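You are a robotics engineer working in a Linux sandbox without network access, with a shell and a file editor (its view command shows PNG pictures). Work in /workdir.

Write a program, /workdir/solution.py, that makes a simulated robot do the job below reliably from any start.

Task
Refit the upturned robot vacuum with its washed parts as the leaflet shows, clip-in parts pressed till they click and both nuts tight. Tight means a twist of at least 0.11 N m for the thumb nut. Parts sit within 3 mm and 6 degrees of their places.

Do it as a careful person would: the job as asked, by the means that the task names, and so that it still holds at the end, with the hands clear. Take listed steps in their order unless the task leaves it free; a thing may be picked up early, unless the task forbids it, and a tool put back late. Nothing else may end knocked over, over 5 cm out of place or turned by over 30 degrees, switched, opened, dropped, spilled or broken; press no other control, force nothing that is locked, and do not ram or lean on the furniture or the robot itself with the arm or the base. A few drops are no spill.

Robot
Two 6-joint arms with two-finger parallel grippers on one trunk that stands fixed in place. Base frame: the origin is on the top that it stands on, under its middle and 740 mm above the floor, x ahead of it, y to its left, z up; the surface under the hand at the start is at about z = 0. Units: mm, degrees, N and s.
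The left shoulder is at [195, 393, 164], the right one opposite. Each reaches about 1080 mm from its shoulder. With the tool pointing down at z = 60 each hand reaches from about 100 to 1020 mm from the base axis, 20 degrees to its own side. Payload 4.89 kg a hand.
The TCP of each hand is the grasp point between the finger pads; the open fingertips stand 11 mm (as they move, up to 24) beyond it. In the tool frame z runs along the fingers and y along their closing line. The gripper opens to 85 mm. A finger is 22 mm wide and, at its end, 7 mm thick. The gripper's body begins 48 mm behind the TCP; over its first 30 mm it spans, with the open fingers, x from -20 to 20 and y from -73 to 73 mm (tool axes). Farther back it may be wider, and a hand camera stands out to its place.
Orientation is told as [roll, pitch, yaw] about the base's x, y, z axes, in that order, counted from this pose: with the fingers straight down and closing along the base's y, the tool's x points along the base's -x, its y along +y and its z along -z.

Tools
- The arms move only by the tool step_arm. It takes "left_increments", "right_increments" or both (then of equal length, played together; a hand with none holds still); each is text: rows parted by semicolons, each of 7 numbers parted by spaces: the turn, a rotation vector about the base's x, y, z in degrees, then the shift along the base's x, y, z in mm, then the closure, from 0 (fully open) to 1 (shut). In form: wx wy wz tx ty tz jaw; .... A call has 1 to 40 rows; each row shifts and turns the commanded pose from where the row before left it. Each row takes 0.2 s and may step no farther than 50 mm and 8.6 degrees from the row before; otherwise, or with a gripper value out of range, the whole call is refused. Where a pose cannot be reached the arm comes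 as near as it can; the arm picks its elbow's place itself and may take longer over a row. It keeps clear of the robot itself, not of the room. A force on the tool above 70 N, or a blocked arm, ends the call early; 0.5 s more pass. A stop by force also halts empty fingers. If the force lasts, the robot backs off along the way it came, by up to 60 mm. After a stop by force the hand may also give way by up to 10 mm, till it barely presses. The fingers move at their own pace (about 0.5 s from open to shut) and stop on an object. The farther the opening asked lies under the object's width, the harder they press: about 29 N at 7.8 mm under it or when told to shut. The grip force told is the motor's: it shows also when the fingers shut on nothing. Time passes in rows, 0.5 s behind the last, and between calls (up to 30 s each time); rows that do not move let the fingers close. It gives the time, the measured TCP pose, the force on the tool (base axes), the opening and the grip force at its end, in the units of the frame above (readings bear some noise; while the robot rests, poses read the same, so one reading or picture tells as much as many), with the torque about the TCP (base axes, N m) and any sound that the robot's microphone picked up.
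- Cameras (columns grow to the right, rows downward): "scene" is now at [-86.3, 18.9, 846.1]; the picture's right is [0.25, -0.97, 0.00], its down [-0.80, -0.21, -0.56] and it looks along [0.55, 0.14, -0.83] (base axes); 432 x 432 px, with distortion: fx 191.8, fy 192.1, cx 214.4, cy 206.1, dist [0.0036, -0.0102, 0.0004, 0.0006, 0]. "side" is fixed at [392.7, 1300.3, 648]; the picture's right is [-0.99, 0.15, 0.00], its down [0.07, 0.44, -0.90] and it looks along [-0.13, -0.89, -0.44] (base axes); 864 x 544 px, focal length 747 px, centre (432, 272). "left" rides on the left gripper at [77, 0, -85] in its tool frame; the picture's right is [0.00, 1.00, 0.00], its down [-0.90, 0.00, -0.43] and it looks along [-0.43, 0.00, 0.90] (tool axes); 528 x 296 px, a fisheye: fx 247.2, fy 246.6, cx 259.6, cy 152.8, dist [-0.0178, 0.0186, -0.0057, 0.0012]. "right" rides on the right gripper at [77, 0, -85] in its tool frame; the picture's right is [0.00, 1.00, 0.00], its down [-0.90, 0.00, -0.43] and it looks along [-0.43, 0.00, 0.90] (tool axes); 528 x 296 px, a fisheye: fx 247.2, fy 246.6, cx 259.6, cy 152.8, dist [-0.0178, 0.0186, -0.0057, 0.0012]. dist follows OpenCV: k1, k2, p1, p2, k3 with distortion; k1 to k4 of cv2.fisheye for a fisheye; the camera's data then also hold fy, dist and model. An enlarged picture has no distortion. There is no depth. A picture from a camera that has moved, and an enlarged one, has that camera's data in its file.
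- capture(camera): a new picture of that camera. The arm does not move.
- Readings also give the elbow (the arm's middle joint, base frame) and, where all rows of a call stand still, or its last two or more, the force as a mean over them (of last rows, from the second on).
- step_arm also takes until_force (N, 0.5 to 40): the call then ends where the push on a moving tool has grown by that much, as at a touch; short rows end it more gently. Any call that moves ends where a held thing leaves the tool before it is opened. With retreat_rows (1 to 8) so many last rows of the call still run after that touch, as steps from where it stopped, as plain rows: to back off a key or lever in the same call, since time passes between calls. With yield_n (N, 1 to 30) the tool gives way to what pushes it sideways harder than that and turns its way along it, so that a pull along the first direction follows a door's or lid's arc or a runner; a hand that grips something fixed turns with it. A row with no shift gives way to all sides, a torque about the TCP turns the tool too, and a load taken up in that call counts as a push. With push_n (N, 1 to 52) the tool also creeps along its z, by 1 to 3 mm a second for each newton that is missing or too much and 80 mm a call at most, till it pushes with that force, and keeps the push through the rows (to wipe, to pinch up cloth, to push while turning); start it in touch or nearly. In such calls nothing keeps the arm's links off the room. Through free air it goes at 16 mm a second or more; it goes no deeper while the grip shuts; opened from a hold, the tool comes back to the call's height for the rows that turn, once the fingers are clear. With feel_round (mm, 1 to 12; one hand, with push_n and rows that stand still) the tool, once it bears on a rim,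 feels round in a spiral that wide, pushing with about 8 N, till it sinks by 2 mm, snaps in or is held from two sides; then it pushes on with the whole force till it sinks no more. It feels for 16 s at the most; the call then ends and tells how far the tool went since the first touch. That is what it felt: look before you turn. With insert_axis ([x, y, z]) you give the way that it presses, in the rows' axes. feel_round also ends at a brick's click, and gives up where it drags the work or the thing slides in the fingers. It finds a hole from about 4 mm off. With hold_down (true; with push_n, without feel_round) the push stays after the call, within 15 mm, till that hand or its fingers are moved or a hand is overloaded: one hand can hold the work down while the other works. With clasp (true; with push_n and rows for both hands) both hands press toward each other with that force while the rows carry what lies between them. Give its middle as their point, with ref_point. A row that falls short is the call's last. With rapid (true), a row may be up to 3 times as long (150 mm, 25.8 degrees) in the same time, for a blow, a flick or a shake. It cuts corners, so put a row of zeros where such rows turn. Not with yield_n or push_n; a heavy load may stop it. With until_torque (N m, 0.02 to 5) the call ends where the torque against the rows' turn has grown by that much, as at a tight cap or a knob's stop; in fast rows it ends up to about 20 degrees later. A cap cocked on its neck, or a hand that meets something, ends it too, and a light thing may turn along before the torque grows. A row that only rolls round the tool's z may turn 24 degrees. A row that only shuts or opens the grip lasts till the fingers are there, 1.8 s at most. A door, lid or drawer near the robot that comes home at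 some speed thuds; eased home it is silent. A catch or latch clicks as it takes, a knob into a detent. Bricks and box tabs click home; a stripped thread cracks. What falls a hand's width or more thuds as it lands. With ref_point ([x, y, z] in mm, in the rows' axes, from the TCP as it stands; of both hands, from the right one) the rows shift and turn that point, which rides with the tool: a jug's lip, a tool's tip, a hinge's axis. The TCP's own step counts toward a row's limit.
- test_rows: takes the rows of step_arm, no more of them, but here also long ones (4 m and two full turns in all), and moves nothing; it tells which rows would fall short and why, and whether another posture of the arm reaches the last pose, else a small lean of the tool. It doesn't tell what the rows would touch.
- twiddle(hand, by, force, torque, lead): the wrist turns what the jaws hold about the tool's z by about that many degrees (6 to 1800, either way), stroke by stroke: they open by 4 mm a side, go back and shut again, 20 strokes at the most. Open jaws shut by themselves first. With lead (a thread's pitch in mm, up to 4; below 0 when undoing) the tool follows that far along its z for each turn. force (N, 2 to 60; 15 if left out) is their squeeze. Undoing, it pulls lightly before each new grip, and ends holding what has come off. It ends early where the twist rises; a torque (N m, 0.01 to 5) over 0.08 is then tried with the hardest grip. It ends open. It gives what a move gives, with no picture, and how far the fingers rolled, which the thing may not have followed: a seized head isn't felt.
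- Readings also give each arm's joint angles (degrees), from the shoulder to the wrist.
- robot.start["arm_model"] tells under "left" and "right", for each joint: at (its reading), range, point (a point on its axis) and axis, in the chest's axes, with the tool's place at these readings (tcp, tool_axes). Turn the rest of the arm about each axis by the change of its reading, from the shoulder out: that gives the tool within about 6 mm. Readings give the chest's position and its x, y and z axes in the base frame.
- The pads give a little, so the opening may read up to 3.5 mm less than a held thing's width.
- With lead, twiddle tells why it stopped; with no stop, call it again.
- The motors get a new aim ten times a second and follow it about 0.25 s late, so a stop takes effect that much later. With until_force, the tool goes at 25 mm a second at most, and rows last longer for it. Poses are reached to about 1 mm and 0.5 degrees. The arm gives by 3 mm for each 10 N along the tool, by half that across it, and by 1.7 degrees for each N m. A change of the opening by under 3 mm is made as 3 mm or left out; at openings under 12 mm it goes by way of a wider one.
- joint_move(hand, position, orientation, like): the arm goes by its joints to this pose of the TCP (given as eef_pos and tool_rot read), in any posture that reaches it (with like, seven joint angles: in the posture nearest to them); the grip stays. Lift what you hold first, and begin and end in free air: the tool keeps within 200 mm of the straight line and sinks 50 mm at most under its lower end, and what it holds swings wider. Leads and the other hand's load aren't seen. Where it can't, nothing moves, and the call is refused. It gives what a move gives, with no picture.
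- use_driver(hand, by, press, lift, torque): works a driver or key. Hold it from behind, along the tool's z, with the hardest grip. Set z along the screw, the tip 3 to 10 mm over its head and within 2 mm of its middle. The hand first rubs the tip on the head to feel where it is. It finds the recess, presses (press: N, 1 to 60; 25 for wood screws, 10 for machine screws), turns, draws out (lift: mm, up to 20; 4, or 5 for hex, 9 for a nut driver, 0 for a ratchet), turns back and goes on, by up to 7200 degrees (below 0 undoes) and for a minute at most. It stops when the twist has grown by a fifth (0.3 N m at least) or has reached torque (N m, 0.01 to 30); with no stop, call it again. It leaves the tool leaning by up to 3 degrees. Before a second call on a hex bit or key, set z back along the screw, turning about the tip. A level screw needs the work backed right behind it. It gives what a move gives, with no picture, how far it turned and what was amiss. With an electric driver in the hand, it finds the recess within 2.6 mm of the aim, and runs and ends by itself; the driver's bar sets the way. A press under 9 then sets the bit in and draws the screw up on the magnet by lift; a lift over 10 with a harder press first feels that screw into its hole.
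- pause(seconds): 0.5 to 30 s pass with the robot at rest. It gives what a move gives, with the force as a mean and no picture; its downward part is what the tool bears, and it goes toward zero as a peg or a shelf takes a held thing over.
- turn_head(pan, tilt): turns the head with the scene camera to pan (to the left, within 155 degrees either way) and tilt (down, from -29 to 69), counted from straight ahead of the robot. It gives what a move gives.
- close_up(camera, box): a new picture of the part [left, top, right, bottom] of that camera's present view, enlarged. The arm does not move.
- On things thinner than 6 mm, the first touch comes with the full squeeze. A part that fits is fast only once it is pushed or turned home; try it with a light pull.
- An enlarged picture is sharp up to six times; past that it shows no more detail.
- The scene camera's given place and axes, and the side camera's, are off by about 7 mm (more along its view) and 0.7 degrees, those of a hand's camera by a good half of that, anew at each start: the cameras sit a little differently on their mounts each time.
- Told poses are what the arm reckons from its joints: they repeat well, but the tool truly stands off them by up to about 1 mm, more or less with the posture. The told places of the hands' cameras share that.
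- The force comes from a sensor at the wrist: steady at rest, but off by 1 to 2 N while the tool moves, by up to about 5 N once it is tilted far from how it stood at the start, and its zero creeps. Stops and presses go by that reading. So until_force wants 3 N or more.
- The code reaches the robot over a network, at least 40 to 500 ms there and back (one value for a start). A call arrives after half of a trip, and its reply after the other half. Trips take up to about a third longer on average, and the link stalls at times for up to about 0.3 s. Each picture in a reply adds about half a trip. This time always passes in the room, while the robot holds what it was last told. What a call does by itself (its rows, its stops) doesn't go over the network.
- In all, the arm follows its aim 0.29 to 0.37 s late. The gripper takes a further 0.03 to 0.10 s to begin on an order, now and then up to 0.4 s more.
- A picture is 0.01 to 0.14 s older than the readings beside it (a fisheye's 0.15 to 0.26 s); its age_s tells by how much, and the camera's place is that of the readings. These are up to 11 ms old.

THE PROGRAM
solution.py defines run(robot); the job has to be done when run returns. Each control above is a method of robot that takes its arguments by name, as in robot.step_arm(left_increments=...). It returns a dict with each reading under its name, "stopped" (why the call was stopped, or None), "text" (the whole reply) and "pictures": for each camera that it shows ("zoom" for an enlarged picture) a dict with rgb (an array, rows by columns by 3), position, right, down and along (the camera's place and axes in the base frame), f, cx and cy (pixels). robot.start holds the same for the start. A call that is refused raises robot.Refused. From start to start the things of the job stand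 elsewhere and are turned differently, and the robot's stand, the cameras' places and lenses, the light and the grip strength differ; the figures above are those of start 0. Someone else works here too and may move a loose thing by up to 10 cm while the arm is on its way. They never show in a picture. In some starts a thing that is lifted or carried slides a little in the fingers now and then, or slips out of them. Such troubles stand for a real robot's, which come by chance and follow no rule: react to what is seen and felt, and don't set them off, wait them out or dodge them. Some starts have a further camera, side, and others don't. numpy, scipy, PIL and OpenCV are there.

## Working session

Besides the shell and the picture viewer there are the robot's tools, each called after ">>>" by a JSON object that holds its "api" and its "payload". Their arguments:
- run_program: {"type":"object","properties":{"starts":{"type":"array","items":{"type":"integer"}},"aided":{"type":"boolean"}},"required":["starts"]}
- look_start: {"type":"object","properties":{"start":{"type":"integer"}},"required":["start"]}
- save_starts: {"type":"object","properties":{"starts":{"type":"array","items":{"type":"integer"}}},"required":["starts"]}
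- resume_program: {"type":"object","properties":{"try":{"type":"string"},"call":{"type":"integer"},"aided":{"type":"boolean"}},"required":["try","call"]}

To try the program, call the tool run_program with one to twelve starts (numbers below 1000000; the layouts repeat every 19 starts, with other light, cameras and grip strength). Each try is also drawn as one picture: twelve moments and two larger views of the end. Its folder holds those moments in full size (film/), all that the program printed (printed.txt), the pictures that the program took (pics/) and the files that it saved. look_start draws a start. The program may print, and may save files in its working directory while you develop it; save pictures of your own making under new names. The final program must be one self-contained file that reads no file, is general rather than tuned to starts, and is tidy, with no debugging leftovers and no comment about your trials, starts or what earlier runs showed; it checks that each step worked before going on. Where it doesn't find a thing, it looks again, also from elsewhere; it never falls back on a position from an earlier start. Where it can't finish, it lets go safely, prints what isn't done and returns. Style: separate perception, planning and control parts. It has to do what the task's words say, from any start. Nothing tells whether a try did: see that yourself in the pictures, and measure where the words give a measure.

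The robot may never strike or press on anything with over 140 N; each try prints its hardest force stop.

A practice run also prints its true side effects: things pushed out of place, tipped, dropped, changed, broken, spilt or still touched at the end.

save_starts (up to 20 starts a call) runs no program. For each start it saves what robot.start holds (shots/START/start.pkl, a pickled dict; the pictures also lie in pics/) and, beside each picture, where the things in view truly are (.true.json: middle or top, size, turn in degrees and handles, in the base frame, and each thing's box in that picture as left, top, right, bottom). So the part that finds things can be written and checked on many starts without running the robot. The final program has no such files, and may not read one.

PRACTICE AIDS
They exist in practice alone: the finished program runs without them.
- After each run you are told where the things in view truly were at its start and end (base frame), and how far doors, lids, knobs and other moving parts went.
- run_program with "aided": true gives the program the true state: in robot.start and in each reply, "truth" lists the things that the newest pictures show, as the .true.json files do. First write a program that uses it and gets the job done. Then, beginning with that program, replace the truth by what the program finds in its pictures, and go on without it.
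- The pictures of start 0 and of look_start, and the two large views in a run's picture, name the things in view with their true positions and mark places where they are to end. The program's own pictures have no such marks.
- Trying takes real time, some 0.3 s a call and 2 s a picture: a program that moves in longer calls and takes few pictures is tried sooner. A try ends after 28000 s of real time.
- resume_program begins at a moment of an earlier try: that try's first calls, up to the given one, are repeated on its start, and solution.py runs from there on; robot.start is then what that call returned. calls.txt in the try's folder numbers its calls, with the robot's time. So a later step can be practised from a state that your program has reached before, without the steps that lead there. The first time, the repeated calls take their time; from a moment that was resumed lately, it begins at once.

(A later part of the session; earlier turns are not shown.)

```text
  HEARD #579 snap
    feel 36 True #579 [ 0.3  0.2 -0.5 -0.1 -0.   0.1] [0.0, -0.2, 0.8] 18.1
  lower -> True
  [129] seated mop disc [281.6 196.9  49.9  -0.4] tilt 0.1 s0.98 n84 c0.59
   off [ 0.24 -0.01  0.28  0.   -0.13 -0.  ]
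== mop pad (-79, -97, 74) #583 t=1287
  [130] rough mop pad [ 237.8 -178.     4.4   -0. ] tilt 0.1 s0.66 n77 c0.84
  [131] spot mop pad [ 237.2 -177.4    4.4   -0. ] tilt 0.0 s0.80 n94 c0.72
  grip by right yaw -0 lean 0
  [132] gripped mop pad [ 237.5 -177.5    4.4    0.2] tilt 0.1 s0.75 n70 c0.41
   width 54.0 grip 32.6 vs expected [-0.33 -0.08  0.05 -0.01  0.01  0.  ] loose [ 0.2   0.02 -0.18 -0.22  0.41  0.  ] s0.76
  [133] held mop pad [279.1  22.3 122.2  89.6] tilt 0.7 s0.75 n69 c0.47
   slide [ 0.25  0.63 -0.43 -0.17 -0.14  0.  ] width 54.0 
  [134] anchor [358.9  99.2   0.6  -0.3] tilt 0.0 s0.82 n166 c0.80
    feel 6 True #597 [ 0.   0.2  0.5 -0.2  0.1 -0.1] [-0.1, 0.5, 0.1] 54.0
  lower -> True
    feel 6 True #602 [ -0.2   0.3  13.5  -0.2   0.  -89.8] [0.3, 0.1, 0.6] 28.0
    feel 40 True #603 [ -0.2   0.8  13.3  -0.2   0.  -89.8] [0.4, -0.8, 1.7] 27.6
  pushed to 0.9
  [135] seated mop pad [279.8   3.1  75.   89.7] tilt 0.1 s0.81 n95 c0.41
   off [ 0.46  0.46  0.35 -0.01 -0.14 -0.  ]
== mop pad (-79, 97, 74) #606 t=1327
  [136] rough mop pad [ 241.4 -267.4    4.9   -0. ] tilt 0.1 s0.77 n89 c0.58
  [137] spot mop pad [ 240.6 -267.1    4.4   -0. ] tilt 0.0 s0.87 n100 c0.71
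  grip by left yaw -0 lean 0
  [138] gripped mop pad [ 240.5 -266.7    4.5    0.4] tilt 0.0 s0.81 n69 c0.32
   width 54.0 grip 32.4 vs expected [ 0.07 -0.06 -0.1   0.01  0.    0.  ] loose [ 0.23 -0.02 -0.23  0.21  0.38 -0.  ] s0.79
  [139] held mop pad [279.8 216.6 121.3  90.1] tilt 0.6 s0.76 n64 c0.79
   slide [-0.34  0.48  0.07  0.11  0.04  0.  ] width 54.0 
  [140] anchor [359.7  99.6   0.3  -0.4] tilt 0.0 s0.92 n173 c0.80
    feel 6 True #627 [-0.1  0.2  1.3 -0.2  0.2 -0. ] [-1.2, -0.2, 1.0] 54.0
  lower -> True
    feel 6 True #632 [  0.   -0.   14.3   0.1  -0.  -90.3] [-0.9, -0.3, 1.5] 28.0
    feel 40 True #633 [  0.2  -0.4  14.3   0.1  -0.  -90.3] [-0.8, 0.6, 2.6] 27.6
  pushed to 1.2
  [141] seated mop pad [281.5 196.9  74.7  89.6] tilt 0.2 s0.82 n95 c0.48
   off [ 0.18 -0.29  0.4  -0.02 -0.17 -0.  ]

start 6: the program ran to its end; ended at 1310 s after 526 calls; force stops 0; side effects: none; picture: runs/018_start6/film.png
truly, at the start (base frame, mm): robot vacuum middle [360.0, 0.0, 46.0], turned -90.0 degrees; battery pack middle [276.0, 403.0, 28.0], turned -94.0 degrees; orange roller middle [391.0, 360.0, 18.0], turned -94.0 degrees; green roller middle [336.0, 364.0, 18.0], turned -94.0 degrees; side brush middle [480.0, 229.0, 11.0], turned -94.0 degrees; side brush middle [395.0, 235.0, 11.0], turned -94.0 degrees; dust cup middle [483.0, -260.0, 31.0], turned -91.0 degrees; foam filter middle [403.0, -234.0, 29.0], turned -91.0 degrees; pleated filter middle [402.0, -319.0, 29.0], turned -91.0 degrees; mop pad middle [225.0, -271.0, 10.0], turned -91.0 degrees; mop pad middle [224.0, -361.0, 10.0], turned -91.0 degrees; battery cover middle [218.0, 402.0, 12.0], turned -94.0 degrees; drive module middle [237.0, 311.0, 30.0], turned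 -94.0 degrees; drive module middle [233.0, 245.0, 30.0], turned -94.0 degrees; castor middle [312.0, -317.0, 24.0], turned -91.0 degrees; roller guard middle [474.0, 355.0, 11.0], turned -94.0 degrees
truly, at the end (base frame, mm): robot vacuum middle [360.0, 0.0, 46.0], turned -90.0 degrees; battery pack middle [437.0, -1.0, 48.0], turned 89.0 degrees; orange roller middle [380.0, 0.0, 63.0], turned -91.0 degrees; green roller middle [337.0, 1.0, 63.0], turned -90.0 degrees; side brush middle [457.0, 88.0, 73.0], turned -90.0 degrees; side brush middle [455.0, -89.0, 73.0], turned -90.0 degrees; dust cup middle [266.0, 1.0, 51.0], turned -90.0 degrees; foam filter middle [266.0, 26.0, 53.0], turned -90.0 degrees; pleated filter middle [266.0, -24.0, 53.0], turned 90.0 degrees; mop pad middle [280.0, -97.0, 81.0], turned -1.0 degrees; mop pad middle [281.0, 97.0, 81.0], turned -13.0 degrees; battery cover middle [438.0, -1.0, 70.0], turned -90.0 degrees; drive module middle [359.0, -112.0, 66.0], turned -90.0 degrees; drive module middle [360.0, 112.0, 66.0], turned -90.0 degrees; castor middle [487.0, -1.0, 70.0], turned -91.0 degrees; roller guard middle [360.0, 0.0, 69.0], turned -90.0 degrees
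 disc [301.4  97.  111.5  -0.4] tilt 0.3 s0.89 n46 c0.74
   slide [-0.14  0.04 -0.41 -0.01 -0.09 -0.  ] width 18.0 
  [110] anchor [359.8   0.2   0.4  -0.2] tilt 0.0 s0.84 n124 c0.80
    feel 6 True #465 [-0.1 -0.2  1.8  0.1  0.  -0.2] [0.2, 0.1, 1.0] 18.0
  HEARD #466 snap
    feel 36 True #466 [ 0.5 -0.1 -0.1  0.1  0.  -0.2] [-0.1, 0.4, 1.9] 18.0
  lower -> True
  [111] seated mop disc [281.3  97.3  49.4  -0.2] tilt 0.1 s0.97 n70 c0.84
   off [ 0.22 -0.11  0.25 -0.01 -0.09 -0.  ]
== mop pad (-79, -97, 74) #470 t=1212
  [112] rough mop pad [ 226.1 -271.     4.4   -0. ] tilt 0.0 s0.70 n82 c0.62
  [113] spot mop pad [ 225.5 -270.9    4.2    0. ] tilt 0.0 s0.84 n98 c0.64
  grip by left yaw -0 lean 0
  [114] gripped mop pad [ 225.7 -270.2    4.3    0.1] tilt 0.1 s0.77 n69 c0.15
   width 54.0 grip 27.6 vs expected [-0.12  0.41 -0.09  0.01  0.01  0.  ] loose [ 0.45 -0.01 -0.41  0.27  0.79 -0.  ] s0.78
  [115] held mop pad [280.7 -76.  122.5  89.6] tilt 0.7 s0.73 n64 c0.81
   slide [-0.7   0.18 -0.26  0.15 -0.13  0.  ] width 54.0 
  [116] anchor [358.8  -0.3   0.5  -0.3] tilt 0.0 s0.91 n165 c0.80
    feel 6 True #485 [-0.   0.   0.6  0.2 -0.1 -0.1] [0.8, 0.0, 1.0] 54.0
  lower -> True
    feel 6 True #490 [ -0.6   0.5  14.4   0.1  -0.2 -89.9] [1.1, 0.1, 0.9] 28.1
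    feel 40 True #491 [  0.1  -0.6  14.5   0.1   0.2 -89.8] [0.5, 0.9, 2.8] 28.1
  pushed to 1.4
  [117] seated mop pad [279.9 -96.9  74.9  89.7] tilt 0.2 s0.81 n94 c0.58
   off [ 0.57 -0.02  0.42 -0.01 -0.17 -0.  ]
== mop pad (-79, 97, 74) #494 t=1256
  [118] rough mop pad [ 224.4 -360.9    4.3   -0. ] tilt 0.0 s0.67 n80 c0.61
  [119] spot mop pad [ 223.7 -360.9    4.3   -0. ] tilt 0.0 s0.84 n98 c0.68
  grip by left yaw -0 lean 0
  [120] gripped mop pad [ 224.  -360.1    4.3   -0.1] tilt 0.2 s0.74 n65 c0.27
   width 54.0 grip 33.2 vs expected [-0.28  0.42  0.05  0.01  0.01 -0.  ] loose [ 0.5   0.02 -0.37  0.21  1.04 -0.  ] s0.75
  [121] held mop pad [280.3 117.4 121.7  89.4] tilt 0.4 s0.73 n57 c0.77
   slide [-0.44 -0.24 -0.37  0.12 -0.69 -0.  ] width 52.3 
  [122] anchor [359.5  -0.3   0.2  -0.2] tilt 0.0 s0.90 n163 c0.80
    feel 6 True #511 [ 0.1 -0.2  0.7 -0.   0.2  0.1] [0.2, 0.1, 0.8] 52.3
  lower -> True
    feel 6 True #517 [ -0.5   0.8  14.7  -0.1  -0.1 -90.1] [0.7, 0.5, 1.4] 27.6
    feel 40 True #518 [ -0.1   0.1  15.   -0.1  -0.1 -90. ] [1.1, 0.3, 2.7] 27.6
  pushed to 1.8
  [123] seated mop pad [281.3  97.5  74.6  89.8] tilt 0.2 s0.82 n95 c0.44
   off [ 0.41  0.44  0.42 -0.01 -0.15 -0.  ]

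start 7: the program ran to its end; ended at 1293 s after 560 calls; force stops 0; side effects: none; picture: runs/018_start7/film.png
truly, at the start (base frame, mm): robot vacuum middle [360.0, 100.0, 46.0], turned -90.0 degrees; battery pack middle [288.0, 485.0, 28.0], turned -90.0 degrees; orange roller middle [405.0, 450.0, 18.0], turned -90.0 degrees; green roller middle [350.0, 450.0, 18.0], turned -90.0 degrees; side brush middle [503.0, 325.0, 11.0], turned -90.0 degrees; side brush middle [418.0, 325.0, 11.0], turned -90.0 degrees; dust cup middle [498.0, -168.0, 31.0], turned -90.0 degrees; foam filter middle [418.0, -144.0, 29.0], turned -90.0 degrees; pleated filter middle [418.0, -229.0, 29.0], turned -90.0 degrees; mop pad middle [241.0, -185.0, 10.0], turned -90.0 degrees; mop pad middle [242.0, -275.0, 10.0], turned -90.0 degrees; battery cover middle [230.0, 480.0, 12.0], turned -90.0 degrees; drive module middle [255.0, 390.0, 30.0], turned -90.0 degrees; drive module middle [255.0, 324.0, 30.0], turned -90.0 degrees; castor middle [328.0, -229.0, 24.0], turned -90.0 degrees; roller guard middle [488.0, 450.0, 11.0], turned -90.0 degrees
truly, at the end (base frame, mm): robot vacuum middle [360.0, 100.0, 46.0], turned -90.0 degrees; battery pack middle [438.0, 99.0, 48.0], turned 90.0 degrees; orange roller middle [380.0, 99.0, 63.0], turned -90.0 degrees; green roller middle [339.0, 99.0, 63.0], turned 90.0 degrees; side brush middle [456.0, 11.0, 73.0], turned -90.0 degrees; side brush middle [457.0, 189.0, 73.0], turned -91.0 degrees; dust cup middle [266.0, 101.0, 51.0], turned -90.0 degrees; foam filter middle [266.0, 127.0, 53.0], turned 90.0 degrees; pleated filter middle [266.0, 75.0, 53.0], turned 90.0 degrees; mop pad middle [280.0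, 3.0, 81.0], turned -1.0 degrees; mop pad middle [281.0, 197.0, 81.0], turned 0.0 degrees; battery cover middle [438.0, 100.0, 70.0], turned -91.0 degrees; drive module middle [359.0, -12.0, 66.0], turned -90.0 degrees; drive module middle [360.0, 212.0, 66.0], turned -90.0 degrees; castor middle [487.0, 99.0, 70.0], turned -90.0 degrees; roller guard middle [360.0, 100.0, 69.0], turned -90.0 degrees
c [301.3 196.9 112.   -0.3] tilt 0.2 s0.92 n48 c0.71
   slide [-0.14 -0.28  0.08  0.01  0.03 -0.  ] width 18.0 
  [116] anchor [360.3  99.7   0.6  -0.4] tilt 0.0 s0.88 n133 c0.80
    feel 6 True #501 [ 0.   0.5  2.  -0.1  0.   0.1] [0.1, 0.3, 1.8] 18.0
  HEARD #502 snap
    feel 36 True #502 [-0.1  0.1  0.   0.   0.   0.1] [0.0, 0.4, 2.4] 18.0
  lower -> True
  [117] seated mop disc [282.1 197.3  49.7  -0.4] tilt 0.1 s0.96 n84 c0.57
   off [ 0.17  0.06  0.33  0.   -0.13 -0.  ]
== mop pad (-79, -97, 74) #506 t=1188
  [118] rough mop pad [ 242.7 -185.9    4.4   -0. ] tilt 0.0 s0.77 n91 c0.85
  [119] spot mop pad [ 241.6 -184.9    4.5   -0. ] tilt 0.0 s0.85 n98 c0.76
  grip by right yaw -0 lean 0
  [120] gripped mop pad [ 241.7 -184.3    4.6    0.3] tilt 0.0 s0.80 n80 c0.42
   width 54.0 grip 30.2 vs expected [-0.04 -0.12 -0.11  0.01  0.    0.  ] loose [ 0.12 -0.03 -0.14  0.25  0.12 -0.  ] s0.80
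  [121] held mop pad [280.9  23.8 121.6  90. ] tilt 0.6 s0.82 n82 c0.40
   slide [-0.27 -0.27  0.26  0.05 -0.32  0.  ] width 54.0 
  [122] anchor [360.5  99.9   0.4  -0.4] tilt 0.0 s0.94 n172 c0.80
    feel 6 True #522 [-0.2 -0.3  1.3  0.2 -0.1 -0.1] [1.1, 0.8, 2.1] 54.0
  lower -> True
    feel 6 True #527 [  0.3   0.1  14.    0.1  -0.1 -89.7] [-0.5, 0.2, 1.8] 28.1
    feel 40 True #528 [  0.3   0.6  14.1  -0.1  -0.2 -89.8] [1.0, -0.6, 3.5] 28.1
  pushed to 1.2
  [123] seated mop pad [281.2   2.9  74.9  89.6] tilt 0.2 s0.82 n95 c0.39
   off [ 0.45 -0.61  0.46 -0.   -0.18 -0.  ]
== mop pad (-79, 97, 74) #531 t=1231
  [124] rough mop pad [ 243.1 -275.     4.8    0. ] tilt 0.1 s0.81 n95 c0.60
  [125] spot mop pad [ 241.7 -275.2    4.3   -0. ] tilt 0.0 s0.85 n98 c0.78
  grip by left yaw 0 lean 0
  [126] gripped mop pad [ 241.7 -276.     4.4   -0.1] tilt 0.1 s0.80 n71 c0.34
   width 54.0 grip 35.9 vs expected [-0.08 -0.55 -0.07 -0.02  0.01  0.  ] loose [ 0.23  0.02 -0.2  -0.45  0.48  0.  ] s0.81
  [127] held mop pad [282.  216.7 122.2  89.4] tilt 0.8 s0.80 n71 c0.80
   slide [ 0.3  -0.   -0.3  -0.03 -0.08  0.  ] width 54.0 
  [128] anchor [359.9  99.7   0.3  -0.3] tilt 0.0 s0.93 n188 c0.80
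    feel 6 True #548 [-0.2  0.1  1.   0.1  0.2 -0.3] [0.3, -0.2, 0.8] 54.0
  lower -> True
    feel 6 True #553 [  0.7   0.1  13.8   0.    0.  -89.8] [0.1, -0.1, 1.1] 28.1
    feel 40 True #554 [  1.   -0.4  13.8   0.    0.  -89.8] [1.0, -0.6, 2.3] 28.1
  pushed to 1.1
  [129] seated mop pad [281.2 196.3  74.7  89.7] tilt 0.2 s0.82 n95 c0.39
   off [-0.2  -0.84  0.43  0.02 -0.19 -0.  ]

start 8: the program ran to its end; ended at 1264 s after 555 calls; force stops 0; side effects: none; picture: runs/018_start8/film.png
truly, at the start (base frame, mm): robot vacuum middle [360.0, 0.0, 46.0], turned -90.0 degrees; battery pack middle [276.0, 403.0, 28.0], turned -94.0 degrees; orange roller middle [391.0, 359.0, 18.0], turned -94.0 degrees; green roller middle [336.0, 363.0, 18.0], turned -94.0 degrees; side brush middle [479.0, 227.0, 11.0], turned -94.0 degrees; side brush middle [394.0, 234.0, 11.0], turned -94.0 degrees; dust cup middle [484.0, -258.0, 31.0], turned -89.0 degrees; foam filter middle [403.0, -235.0, 29.0], turned -89.0 degrees; pleated filter middle [405.0, -320.0, 29.0], turned -89.0 degrees; mop pad middle [227.0, -280.0, 10.0], turned -89.0 degrees; mop pad middle [229.0, -370.0, 10.0], turned -89.0 degrees; battery cover middle [218.0, 402.0, 12.0], turned -94.0 degrees; drive module middle [237.0, 310.0, 30.0], turned -94.0 degrees; drive module middle [232.0, 244.0, 30.0], turned -94.0 degrees; castor middle [315.0, -322.0, 24.0], turned -89.0 degrees; roller guard middle [473.0, 353.0, 11.0], turned -94.0 degrees
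truly, at the end (base frame, mm): robot vacuum middle [360.0, 0.0, 46.0], turned -90.0 degrees; battery pack middle [438.0, -1.0, 48.0], turned -90.0 degrees; orange roller middle [382.0, 0.0, 63.0], turned 90.0 degrees; green roller middle [339.0, 1.0, 63.0], turned 90.0 degrees; side brush middle [457.0, 90.0, 73.0], turned -79.0 degrees; side brush middle [456.0, -90.0, 73.0], turned -90.0 degrees; dust cup middle [267.0, 0.0, 51.0], turned -90.0 degrees; foam filter middle [266.0, 26.0, 53.0], turned 90.0 degrees; pleated filter middle [266.0, -26.0, 53.0], turned -90.0 degrees; mop pad middle [280.0, -97.0, 81.0], turned 1.0 degrees; mop pad middle [282.0, 97.0, 81.0], turned 1.0 degrees; battery cover middle [438.0, -1.0, 70.0], turned -90.0 degrees; drive module middle [359.0, -112.0, 66.0], turned -90.0 degrees; drive module middle [361.0, 112.0, 66.0], turned -90.0 degrees; castor middle [487.0, -1.0, 70.0], turned -81.0 degrees; roller guard middle [360.0, 0.0, 69.0], turned -91.0 degrees
disc [301.7  97.2 111.6  -0.2] tilt 0.1 s0.99 n53 c0.62
   slide [ 0.15  0.15  0.24 -0.01  0.11  0.  ] width 17.6 
  [117] anchor [359.8  -0.3   0.6  -0.4] tilt 0.0 s0.91 n125 c0.80
    feel 6 True #492 [ 0.6  0.2  2.2 -0.1 -0.1  0.2] [1.2, -0.9, 0.5] 17.6
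  HEARD #493 snap
    feel 36 True #493 [ 0.4 -0.  -0.2 -0.1 -0.1  0.1] [1.0, -1.2, 1.4] 17.6
  lower -> True
  [118] seated mop disc [281.9  97.   49.5  -0.4] tilt 0.1 s0.98 n84 c0.79
   off [ 0.43 -0.15  0.21  0.01 -0.09 -0.  ]
== mop pad (-79, -97, 74) #497 t=1156
  [119] rough mop pad [ 227.8 -279.8    4.3   -0. ] tilt 0.0 s0.82 n97 c0.57
  [120] spot mop pad [ 226.9 -279.9    4.6    0. ] tilt 0.0 s0.85 n99 c0.67
  grip by left yaw -0 lean 0
  [121] gripped mop pad [ 226.8 -279.9    4.6    0.1] tilt 0.2 s0.79 n74 c0.19
   width 54.0 grip 30.9 vs expected [ 0.12  0.17  0.04 -0.    0.01  0.  ] loose [ 0.18  0.01 -0.15 -0.03  0.39  0.  ] s0.81
  [122] held mop pad [280.2 -76.9 121.8  89.4] tilt 0.5 s0.76 n71 c0.88
   slide [-0.09  0.01  0.   -0.01  0.09  0.  ] width 54.0 
  [123] anchor [359.4  -0.4   0.6  -0.3] tilt 0.0 s0.92 n171 c0.80
    feel 6 True #517 [ 0.3 -0.4  0.9  0.3 -0.2  0.2] [0.4, 0.0, 0.6] 54.0
  lower -> True
    feel 6 True #522 [ -0.4  -0.2  14.5   0.1  -0.3 -89.8] [0.6, 0.1, 0.9] 28.1
    feel 40 True #523 [ -0.1  -1.   14.3   0.1  -0.1 -89.8] [1.0, 0.1, 3.3] 28.1
  pushed to 1.5
  [124] seated mop pad [280.4 -96.8  75.   89.7] tilt 0.2 s0.83 n98 c0.67
   off [ 0.48  0.21  0.44 -0.01 -0.19 -0.  ]
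== mop pad (-79, 97, 74) #526 t=1219
  [125] rough mop pad [ 230.1 -369.6    4.2   -0. ] tilt 0.0 s0.81 n97 c0.56
  [126] spot mop pad [ 229.1 -369.8    4.6   -0. ] tilt 0.0 s0.85 n99 c0.77
  grip by left yaw -0 lean 0
  [127] gripped mop pad [ 229.1 -369.9    4.7   -0.1] tilt 0.2 s0.76 n70 c0.33
   width 54.0 grip 31.1 vs expected [ 0.11  0.19 -0.06  0.01  0.01  0.  ] loose [ 0.24 -0.03 -0.24  0.25  0.37 -0.  ] s0.79
  [128] held mop pad [280.1 117.2 121.9  89.7] tilt 0.4 s0.79 n73 c0.78
   slide [-0.23  0.13 -0.06  0.25 -0.06 -0.  ] width 54.0 
  [129] anchor [359.8  -0.5   0.4  -0.3] tilt 0.0 s0.88 n159 c0.80
    feel 6 True #542 [ 0.7 -0.6  1.   0.3  0.1 -0. ] [0.2, 0.2, 1.4] 54.0
  lower -> True
    feel 6 True #547 [  0.4  -0.1  15.2   0.1  -0.3 -90.2] [0.5, 0.3, 1.3] 28.1
    feel 40 True #548 [  0.5  -0.8  15.1   0.1  -0.2 -90.2] [0.1, 0.3, 4.0] 28.1
  pushed to 1.7
  [130] seated mop pad [282.   97.3  74.8  89.7] tilt 0.2 s0.83 n97 c0.59
   off [ 0.69  0.36  0.45  0.   -0.21 -0.  ]

start 9: the program ran to its end; ended at 1301 s after 559 calls; force stops 0; side effects: none; picture: runs/018_start9/film.png
truly, at the start (base frame, mm): robot vacuum middle [360.0, 0.0, 46.0], turned -90.0 degrees; battery pack middle [265.0, 411.0, 28.0], turned -92.0 degrees; orange roller middle [381.0, 372.0, 18.0], turned -92.0 degrees; green roller middle [326.0, 373.0, 18.0], turned -92.0 degrees; side brush middle [474.0, 243.0, 11.0], turned -92.0 degrees; side brush middle [389.0, 246.0, 11.0], turned -92.0 degrees; dust cup middle [484.0, -287.0, 31.0], turned -95.0 degrees; foam filter middle [407.0, -255.0, 29.0], turned -95.0 degrees; pleated filter middle [400.0, -340.0, 29.0], turned -95.0 degrees; mop pad middle [227.0, -281.0, 10.0], turned -95.0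 degrees; mop pad middle [220.0, -371.0, 10.0], turned -95.0 degrees; battery cover middle [207.0, 408.0, 12.0], turned -92.0 degrees; drive module middle [229.0, 317.0, 30.0], turned -92.0 degrees; drive module middle [227.0, 251.0, 30.0], turned -92.0 degrees; castor middle [310.0, -333.0, 24.0], turned -95.0 degrees; roller guard middle [464.0, 369.0, 11.0], turned -92.0 degrees
truly, at the end (base frame, mm): robot vacuum middle [359.0, 0.0, 46.0], turned -90.0 degrees; battery pack middle [437.0, 0.0, 48.0], turned -91.0 degrees; orange roller middle [379.0, 1.0, 63.0], turned 90.0 degrees; green roller middle [337.0, 1.0, 63.0], turned -90.0 degrees; side brush middle [456.0, 88.0, 73.0], turned -90.0 degrees; side brush middle [456.0, -91.0, 73.0], turned -103.0 degrees; dust cup middle [266.0, 1.0, 51.0], turned -90.0 degrees; foam filter middle [265.0, 27.0, 53.0], turned 90.0 degrees; pleated filter middle [265.0, -25.0, 53.0], turned 90.0 degrees; mop pad middle [282.0, 97.0, 81.0], turned -5.0 degrees; mop pad middle [280.0, -97.0, 81.0], turned 25.0 degrees; battery cover middle [437.0, 0.0, 70.0], turned -90.0 degrees; drive module middle [359.0, -112.0, 66.0], turned -90.0 degrees; drive module middle [360.0, 112.0, 66.0], turned -91.0 degrees; castor middle [486.0, -1.0, 70.0], turned -96.0 degrees; roller guard middle [359.0, 0.0, 69.0], turned -90.0 degrees
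[ 0.1  0.1  1.6  0.   0.1 -0.3] [0.2, 0.4, 0.7] 18.0
  HEARD #488 snap
    feel 36 True #488 [-0.  -0.2 -0.2  0.   0.1 -0.2] [0.2, 0.6, 1.5] 18.0
  lower -> True
  [112] seated mop disc [280.6  96.9  49.8  -0.3] tilt 0.1 s0.96 n83 c0.78
   off [ 0.01  0.16  0.21 -0.01 -0.08 -0.  ]
== mop pad (-79, -97, 74) #492 t=1177
  [113] rough mop pad [ 216.4 -375.4    4.3   -0. ] tilt 0.1 s0.67 n80 c0.57
  [114] spot mop pad [ 220.2 -370.7    4.3   -0. ] tilt 0.0 s0.85 n99 c0.78
  grip by left yaw -30 lean 0
  [115] gripped mop pad [ 220.4 -370.7    4.1  150.3] tilt 0.2 s0.83 n72 c0.21
   width 53.5 grip 33.0 vs expected [-0.09  0.29  0.2   0.    0.01  0.  ] loose [ 0.18 -0.01 -0.12  0.05  0.44 -0.  ] s0.82
  [116] held mop pad [279.8 -76.8 121.7 -90.3] tilt 0.4 s0.78 n67 c0.83
   slide [-0.71 -0.11  0.2   0.03 -0.18  0.  ] width 53.5 
  [117] anchor [359.2   0.3  -0.   -0.1] tilt 0.0 s0.93 n170 c0.80
    feel 6 True #513 [ 0.1 -0.4  1.4  0.1  0.1  0.3] [-0.2, -1.1, 1.4] 53.5
  lower -> True
    feel 6 True #519 [ -0.2   0.5  14.3  -0.1  -0.1 -90.1] [-0.4, -1.0, 1.7] 27.6
    feel 40 True #520 [ -0.1  -0.6  14.4  -0.    0.  -90.1] [-0.5, -0.1, 2.8] 27.6
  pushed to 1.8
  [118] seated mop pad [280.3 -97.1  74.1 -90.1] tilt 0.1 s0.70 n81 c0.60
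   off [ 0.33 -0.57  0.17 -0.02  0.1   0.  ]
== mop pad (-79, 97, 74) #523 t=1244
  [119] rough mop pad [ 223.1 -284.8    4.6   -0. ] tilt 0.0 s0.60 n71 c0.60
  survey left #523
  [120] rough mop pad [ 223.1 -284.8    4.6   -0. ] tilt 0.0 s0.60 n71 c0.60
  survey right #527
  [121] rough mop pad [ 227.8 -281.1    4.5   -0. ] tilt 0.0 s0.68 n79 c0.86
  [122] spot mop pad [ 227.4 -281.     4.2   -0. ] tilt 0.0 s0.86 n99 c0.66
  grip by left yaw -0 lean 0
  [123] gripped mop pad [ 227.6 -280.9    4.1   -0.4] tilt 0.1 s0.79 n72 c0.17
   width 54.0 grip 33.4 vs expected [-0.26  0.25  0.1   0.    0.01 -0.  ] loose [ 0.32 -0.03 -0.21  0.07  0.8  -0.  ] s0.82
  [124] held mop pad [280.4 117.4 121.8  89.5] tilt 0.1 s0.82 n74 c0.72
   slide [-0.5  -0.25  0.22  0.06 -0.65 -0.  ] width 54.0 
  [125] anchor [359.7   0.5  -0.2  -0.1] tilt 0.0 s0.90 n172 c0.80
    feel 6 True #546 [ 0.6 -0.3  1.5 -0.   0.1 -0.4] [-0.7, -0.9, 1.1] 54.0
  lower -> True
    feel 6 True #551 [ -0.1  -0.1  13.8  -0.1  -0.1 -90. ] [-0.4, -0.9, 1.4] 27.6
    feel 40 True #552 [  0.2  -0.5  13.8  -0.1   0.1 -90. ] [-0.1, 0.0, 2.2] 27.6
  pushed to 1.8
  [126] seated mop pad [281.   96.9  73.8  89.9] tilt 0.1 s0.64 n75 c0.44
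   off [ 0.11 -0.75  0.07 -0.   -0.08 -0.  ]

start 10: the program ran to its end; ended at 1257 s after 536 calls; force stops 1, the hardest at 78 N; side effects: none; picture: runs/018_start10/film.png
truly, at the start (base frame, mm): robot vacuum middle [334.0, 1.0, 46.0], turned -89.0 degrees; battery pack middle [282.0, 389.0, 28.0], turned -89.0 degrees; orange roller middle [399.0, 356.0, 18.0], turned -89.0 degrees; green roller middle [344.0, 355.0, 18.0], turned -89.0 degrees; side brush middle [499.0, 232.0, 11.0], turned -89.0 degrees; side brush middle [414.0, 231.0, 11.0], turned -89.0 degrees; dust cup middle [505.0, -250.0, 31.0], turned -90.0 degrees; foam filter middle [425.0, -225.0, 29.0], turned -90.0 degrees; pleated filter middle [425.0, -310.0, 29.0], turned -90.0 degrees; mop pad middle [248.0, -265.0, 10.0], turned -90.0 degrees; mop pad middle [248.0, -355.0, 10.0], turned -90.0 degrees; battery cover middle [224.0, 383.0, 12.0], turned -89.0 degrees; drive module middle [250.0, 293.0, 30.0], turned -89.0 degrees; drive module middle [252.0, 227.0, 30.0], turned -89.0 degrees; castor middle [335.0, -310.0, 24.0], turned -90.0 degrees; roller guard middle [482.0, 357.0, 11.0], turned -89.0 degrees
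truly, at the end (base frame, mm): robot vacuum middle [334.0, 1.0, 46.0], turned -89.0 degrees; battery pack middle [412.0, 3.0, 48.0], turned -89.0 degrees; orange roller middle [355.0, 2.0, 63.0], turned -89.0 degrees; green roller middle [313.0, 2.0, 63.0], turned -89.0 degrees; side brush middle [429.0, 92.0, 73.0], turned -89.0 degrees; side brush middle [431.0, -86.0, 73.0], turned -89.0 degrees; dust cup middle [240.0, 1.0, 51.0], turned -89.0 degrees; foam filter middle [424.0, -225.0, 29.0], turned -90.0 degrees; pleated filter middle [240.0, -25.0, 53.0], turned 91.0 degrees; mop pad middle [255.0, -96.0, 81.0], turned -179.0 degrees; mop pad middle [253.0, 97.0, 81.0], turned -179.0 degrees; battery cover middle [412.0, 2.0, 70.0], turned -89.0 degrees; drive module middle [335.0, -111.0, 66.0], turned -89.0 degrees; drive module middle [332.0, 113.0, 66.0], turned -89.0 degrees; castor middle [461.0, 3.0, 70.0], turned -89.0 degrees; roller guard middle [334.0, 1.0, 69.0], turned -89.0 degrees
 [113] held mop disc [272.2  97.  112.1   0.9] tilt 0.3 s0.99 n52 c0.53
   slide [ 0.07  0.43 -0.08  0.08  0.04 -0.  ] width 18.0 
  [114] anchor [332.9   1.2   0.6   0.7] tilt 0.0 s0.93 n137 c0.80
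    feel 6 True #474 [ 0.4 -0.2  1.8 -0.   0.   0.2] [0.3, -0.2, 1.4] 18.0
  HEARD #475 snap
    feel 36 True #475 [ 0.4 -0.6 -0.9 -0.   0.   0.2] [0.6, -0.5, 1.8] 18.0
  lower -> True
  [115] seated mop disc [253.3  97.1  49.6   0.7] tilt 0.1 s0.96 n82 c0.73
   off [ 0.61 -0.11  0.27  0.   -0.1  -0.  ]
== mop pad (-79, -97, 74) #479 t=1149
  [116] rough mop pad [ 242.8 -268.2    4.6   -0. ] tilt 0.0 s0.71 n83 c0.62
  [117] spot mop pad [ 247.9 -264.9    4.4   -0. ] tilt 0.0 s0.87 n102 c0.63
  grip by left yaw -0 lean 0
  [118] gripped mop pad [ 248.1 -264.8    4.4    0.3] tilt 0.0 s0.82 n75 c0.21
   width 54.1 grip 32.4 vs expected [-0.23  0.22 -0.02 -0.    0.01  0.  ] loose [ 0.33  0.   -0.28 -0.04  0.63  0.  ] s0.85
  [119] held mop pad [ 254.3 -116.5  121.7  -89.4] tilt 0.4 s0.82 n78 c0.17
   slide [ 0.31 -0.38  0.29 -0.   -0.46 -0.  ] width 54.1 
  [120] anchor [333.2   1.8   0.5   0.7] tilt 0.0 s0.93 n169 c0.80
    feel 6 True #498 [-0.1 -0.3  1.1  0.1  0.2 -0.1] [0.1, 0.1, 0.3] 54.1
  lower -> True
    feel 6 True #504 [-0.1 -0.2 13.9 -0.1  0.1 90.1] [0.1, 0.6, 0.5] 28.1
    feel 40 True #505 [ 0.4 -1.3 14.2  0.1 -0.1 90.2] [1.8, 0.0, 1.6] 28.1
  pushed to 1.4
  [121] seated mop pad [255.2 -96.1  74.8 -89.3] tilt 0.2 s0.84 n98 c0.61
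   off [-0.16  0.04  0.35  0.   -0.15 -0.  ]
== mop pad (-79, 97, 74) #508 t=1213
  [122] rough mop pad [ 242.6 -359.4    4.2   -0. ] tilt 0.1 s0.69 n81 c0.61
  [123] spot mop pad [ 248.  -355.1    4.4   -0. ] tilt 0.0 s0.86 n101 c0.67
  grip by left yaw -0 lean 0
  [124] gripped mop pad [ 247.8 -355.6    4.5   -0.1] tilt 0.1 s0.81 n75 c0.39
   width 54.1 grip 33.4 vs expected [ 0.25  0.08 -0.04 -0.02  0.01 -0.  ] loose [ 0.31  0.05 -0.28 -0.4   0.56  0.  ] s0.83
  [125] held mop pad [252.5  77.9 121.6 -89.1] tilt 0.4 s0.80 n76 c0.26
   slide [-0.03 -0.18 -0.01 -0.08 -0.47 -0.  ] width 54.1 
  [126] anchor [333.3   1.5   0.4   0.7] tilt 0.0 s0.91 n167 c0.80
    feel 6 True #524 [ 0.1 -0.2  1.2  0.1  0.2  0.2] [1.0, -0.1, 1.4] 54.1
  lower -> True
    feel 6 True #529 [-0.1  0.3 14.1  0.1 -0.1 89.9] [0.8, 0.3, 0.4] 28.1
    feel 40 True #530 [ 0.2 -0.6 14.3  0.1 -0.1 89.9] [1.4, 0.1, 3.3] 28.1
  pushed to 1.1
  [127] seated mop pad [253.   97.3  74.8 -89.3] tilt 0.2 s0.86 n100 c0.42
   off [-0.03 -0.22  0.38  0.   -0.15 -0.  ]

start 11: the program ran to its end; ended at 1504 s after 556 calls; force stops 0; side effects: none; picture: runs/018_start11/film.png
truly, at the start (base frame, mm): robot vacuum middle [360.0, 150.0, 46.0], turned -90.0 degrees; battery pack middle [262.0, 536.0, 28.0], turned -91.0 degrees; orange roller middle [378.0, 500.0, 18.0], turned -91.0 degrees; green roller middle [323.0, 500.0, 18.0], turned -91.0 degrees; side brush middle [474.0, 373.0, 11.0], turned -91.0 degrees; side brush middle [389.0, 374.0, 11.0], turned -91.0 degrees; dust cup middle [476.0, -101.0, 31.0], turned -86.0 degrees; foam filter middle [395.0, -81.0, 29.0], turned -86.0 degrees; pleated filter middle [400.0, -166.0, 29.0], turned -86.0 degrees; mop pad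 middle [221.0, -133.0, 10.0], turned -86.0 degrees; mop pad middle [227.0, -223.0, 10.0], turned -86.0 degrees; battery cover middle [204.0, 532.0, 12.0], turned -91.0 degrees; drive module middle [228.0, 441.0, 30.0], turned -91.0 degrees; drive module middle [227.0, 375.0, 30.0], turned -91.0 degrees; castor middle [311.0, -172.0, 24.0], turned -86.0 degrees; roller guard middle [461.0, 498.0, 11.0], turned -91.0 degrees
truly, at the end (base frame, mm): robot vacuum middle [360.0, 150.0, 46.0], turned -90.0 degrees; battery pack middle [438.0, 149.0, 48.0], turned -90.0 degrees; orange roller middle [382.0, 151.0, 63.0], turned 90.0 degrees; green roller middle [340.0, 151.0, 63.0], turned 90.0 degrees; side brush middle [457.0, 238.0, 73.0], turned -90.0 degrees; side brush middle [456.0, 61.0, 73.0], turned -91.0 degrees; dust cup middle [267.0, 151.0, 51.0], turned -90.0 degrees; foam filter middle [266.0, 177.0, 53.0], turned -90.0 degrees; pleated filter middle [266.0, 124.0, 53.0], turned -90.0 degrees; mop pad middle [282.0, 248.0, 81.0], turned 4.0 degrees; mop pad middle [280.0, 53.0, 81.0], turned 4.0 degrees; battery cover middle [438.0, 149.0, 70.0], turned 90.0 degrees; drive module middle [359.0, 38.0, 66.0], turned 90.0 degrees; drive module middle [361.0, 262.0, 66.0], turned -90.0 degrees; castor middle [487.0, 149.0, 70.0], turned -85.0 degrees; roller guard middle [360.0, 150.0, 69.0], turned -91.0 degrees
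9 247.1 111.7  -0.2] tilt 0.2 s0.96 n52 c0.74
   slide [ 0.2  -0.22  0.   -0.01  0.03  0.  ] width 17.9 
  [117] anchor [359.6 150.3   0.1  -0.2] tilt 0.0 s0.74 n125 c0.80
    feel 6 True #495 [ 0.4  0.5  2.2  0.   0.1 -0. ] [-0.4, 0.0, 1.5] 17.9
  HEARD #496 snap
    feel 36 True #496 [ 0.2  0.4  0.4  0.   0.  -0.6] [-0.1, -0.6, 1.6] 17.9
  lower -> True
  [118] seated mop disc [281.4 247.5  49.2  -0.2] tilt 0.1 s0.94 n68 c0.73
   off [ 0.49 -0.08  0.36  0.01 -0.14 -0.  ]
== mop pad (-79, -97, 74) #500 t=1393
  [119] rough mop pad [ 227.5 -223.2    4.2    0. ] tilt 0.0 s0.79 n93 c0.80
  [120] spot mop pad [ 226.9 -222.7    4.5   -0. ] tilt 0.0 s0.81 n95 c0.75
  grip by right yaw 0 lean 0
  [121] gripped mop pad [ 227.  -223.     4.7   -0. ] tilt 0.1 s0.80 n81 c0.45
   width 54.0 grip 27.0 vs expected [-0.12  0.21 -0.16 -0.02 -0.    0.  ] loose [ 0.06  0.02 -0.08 -0.3   0.04 -0.  ] s0.80
  [122] held mop pad [280.5  73.9 122.3  90. ] tilt 0.5 s0.78 n77 c0.48
   slide [-0.42 -0.3   0.25 -0.07 -0.16 -0.01] width 54.0 
  [123] anchor [359.3 150.4   0.1  -0.2] tilt 0.0 s0.92 n183 c0.80
    feel 6 True #517 [-0.6 -0.5  1.6 -0.2  0.   0.2] [0.6, 0.4, 1.7] 54.0
  lower -> True
    feel 6 True #522 [ -0.2   0.   15.1  -0.1   0.  -89.7] [-0.2, -0.5, 1.6] 27.9
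    feel 40 True #523 [ -0.1   0.2  15.2  -0.3  -0.1 -89.8] [-0.3, -0.5, 2.3] 27.9
  pushed to 1.6
  [124] seated mop pad [280.7  53.4  74.6  89.8] tilt 0.3 s0.78 n91 c0.38
   off [ 0.77 -0.4   0.48  0.01 -0.25 -0.  ]
== mop pad (-79, 97, 74) #526 t=1446
  [125] rough mop pad [ 221.5 -134.     4.7    0. ] tilt 0.1 s0.71 n86 c0.86
  [126] spot mop pad [ 220.8 -132.8    4.6   -0. ] tilt 0.0 s0.78 n91 c0.67
  grip by right yaw 0 lean 0
  [127] gripped mop pad [ 221.  -132.5    4.5   -0. ] tilt 0.1 s0.77 n76 c0.45
   width 54.0 grip 26.7 vs expected [-0.17  0.27  0.09 -0.    0.01  0.  ] loose [ 0.06  0.   -0.04 -0.01  0.16  0.  ] s0.77
  [128] held mop pad [280.7 268.  121.9  90. ] tilt 0.3 s0.77 n75 c0.77
   slide [-0.12 -0.46 -0.06  0.08  0.16  0.  ] width 54.0 
  [129] anchor [359.6 150.6   0.2  -0.2] tilt 0.0 s0.87 n169 c0.80
    feel 6 True #543 [-0.1 -0.2  1.4 -0.   0.   0.1] [-0.1, -0.2, 1.0] 54.0
  lower -> True
    feel 6 True #548 [ -0.3   0.4  14.7  -0.1  -0.1 -89.7] [-0.3, 0.8, 1.3] 27.9
    feel 40 True #549 [ -0.1   1.2  14.4  -0.1  -0.1 -89.7] [-0.4, -1.1, 2.7] 27.6
  pushed to 1.1
  [130] seated mop pad [281.7 248.1  74.7  89.8] tilt 0.2 s0.82 n95 c0.46
   off [ 0.72  0.27  0.43  0.02 -0.2  -0.  ]

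start 12: the program ran to its end; ended at 1415 s after 595 calls; force stops 0; side effects: none; picture: runs/018_start12/film.png
truly, at the start (base frame, mm): robot vacuum middle [360.0, 100.0, 46.0], turned -90.0 degrees; battery pack middle [253.0, 495.0, 28.0], turned -85.0 degrees; orange roller middle [373.0, 470.0, 18.0], turned -85.0 degrees; green roller middle [318.0, 465.0, 18.0], turned -85.0 degrees; side brush middle [480.0, 353.0, 11.0], turned -85.0 degrees; side brush middle [395.0, 346.0, 11.0], turned -85.0 degrees; dust cup middle [505.0, -150.0, 31.0], turned -90.0 degrees; foam filter middle [425.0, -125.0, 29.0], turned -90.0 degrees; pleated filter middle [425.0, -210.0, 29.0], turned -90.0 degrees; mop pad middle [248.0, -165.0, 10.0], turned -90.0 degrees; mop pad middle [248.0, -255.0, 10.0], turned -90.0 degrees; battery cover middle [196.0, 486.0, 12.0], turned -85.0 degrees; drive module middle [228.0, 398.0, 30.0], turned -85.0 degrees; drive module middle [233.0, 332.0, 30.0], turned -85.0 degrees; castor middle [335.0, -210.0, 24.0], turned -90.0 degrees; roller guard middle [455.0, 476.0, 11.0], turned -85.0 degrees
truly, at the end (base frame, mm): robot vacuum middle [360.0, 100.0, 46.0], turned -90.0 degrees; battery pack middle [437.0, 99.0, 48.0], turned 90.0 degrees; orange roller middle [381.0, 101.0, 63.0], turned 90.0 degrees; green roller middle [338.0, 101.0, 63.0], turned -90.0 degrees; side brush middle [457.0, 188.0, 73.0], turned -90.0 degrees; side brush middle [456.0, 11.0, 73.0], turned -90.0 degrees; dust cup middle [266.0, 101.0, 51.0], turned -90.0 degrees; foam filter middle [266.0, 126.0, 53.0], turned -90.0 degrees; pleated filter middle [265.0, 75.0, 53.0], turned -90.0 degrees; mop pad middle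 [280.0, 3.0, 81.0], turned -1.0 degrees; mop pad middle [281.0, 197.0, 81.0], turned -1.0 degrees; battery cover middle [438.0, 100.0, 70.0], turned 89.0 degrees; drive module middle [360.0, 212.0, 66.0], turned -90.0 degrees; drive module middle [359.0, -12.0, 66.0], turned -90.0 degrees; castor middle [487.0, 99.0, 70.0], turned -91.0 degrees; roller guard middle [360.0, 100.0, 69.0], turned -90.0 degrees
27 [-0.1  0.3  1.8  0.  -0.1 -0.3] [0.5, -1.2, 0.1] 18.0
  HEARD #528 snap
    feel 36 True #528 [ 0.   0.  -0.6  0.  -0.1 -0.3] [0.6, -1.4, 1.2] 18.0
  lower -> True
  [119] seated mop disc [281.1 196.3  49.7  -0.2] tilt 0.1 s0.97 n83 c0.53
   off [ 0.45 -0.17  0.32 -0.   -0.12 -0.  ]
== mop pad (-79, -97, 74) #533 t=1295
  [120] rough mop pad [ 248.2 -166.     4.3    0. ] tilt 0.0 s0.59 n69 c0.86
  [121] spot mop pad [ 248.1 -165.9    4.3    0. ] tilt 0.0 s0.83 n96 c0.68
  grip by right yaw 0 lean 0
  [122] gripped mop pad [ 248.1 -166.1    4.4   -0. ] tilt 0.1 s0.78 n70 c0.43
   width 54.0 grip 33.4 vs expected [ 0.03 -0.43 -0.05 -0.01  0.01  0.  ] loose [ 0.51 -0.02 -0.47 -0.22  0.99  0.  ] s0.79
  [123] held mop pad [280.4  21.8 121.9  89.8] tilt 0.5 s0.77 n73 c0.35
   slide [ 0.44  0.21  0.16 -0.25 -0.42  0.01] width 54.0 
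  [124] anchor [359.8  99.    0.3  -0.4] tilt 0.0 s0.87 n164 c0.80
    feel 6 True #547 [-0.1  0.2  1.1  0.1 -0.1 -0.2] [1.0, -1.0, 0.3] 54.0
  lower -> True
    feel 6 True #552 [  0.9  -0.1  14.6   0.2  -0.1 -90.1] [0.1, -0.9, -0.2] 28.0
    feel 40 True #553 [  1.1   0.4  14.6  -0.2  -0.3 -90.3] [-0.2, -2.1, 1.6] 27.6
  pushed to 1.3
  [125] seated mop pad [280.5   2.6  74.7  89.6] tilt 0.2 s0.84 n97 c0.30
   off [ 0.4  -0.01  0.41 -0.02 -0.17 -0.  ]
== mop pad (-79, 97, 74) #556 t=1337
  [126] rough mop pad [ 248.3 -255.3    4.4   -0. ] tilt 0.0 s0.65 n75 c0.60
  survey left #556
  [127] rough mop pad [ 248.3 -255.3    4.4   -0. ] tilt 0.0 s0.65 n75 c0.60
  survey right #561
  [128] rough mop pad [ 248.2 -255.4    4.3    0. ] tilt 0.0 s0.57 n66 c0.62
  [129] spot mop pad [ 248.2 -255.2    4.     0. ] tilt 0.0 s0.83 n97 c0.68
  grip by left yaw 0 lean 0
  [130] gripped mop pad [ 248.2 -255.8    4.1    0.1] tilt 0.1 s0.75 n64 c0.25
   width 54.0 grip 28.0 vs expected [-0.04 -0.73 -0.08 -0.02  0.01  0.  ] loose [ 0.48 -0.   -0.41 -0.43  0.99  0.  ] s0.77
  [131] held mop pad [280.5 216.3 122.7  89.6] tilt 0.9 s0.74 n65 c0.77
   slide [-0.28  0.61 -0.12 -0.26 -0.55  0.01] width 54.0 
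  [132] anchor [359.2  99.9   0.1  -0.2] tilt 0.0 s0.89 n178 c0.80
    feel 6 True #582 [ 0.2 -0.3  1.3 -0.   0.1 -0.2] [-0.2, 0.5, 0.1] 54.0
  lower -> True
    feel 6 True #587 [  0.8  -0.   13.4  -0.2   0.  -89.8] [-0.4, 0.3, -0.1] 28.0
    feel 40 True #588 [  1.2  -0.5  13.5  -0.1   0.3 -90.2] [0.4, 0.9, 0.9] 28.0
  pushed to 1.0
  [133] seated mop pad [280.6 196.7  74.5  89.8] tilt 0.2 s0.80 n93 c0.33
   off [ 0.03 -0.46  0.44 -0.   -0.18 -0.  ]

start 13: the program ran to its end; ended at 1385 s after 573 calls; force stops 0; side effects: none; picture: runs/018_start13/film.png
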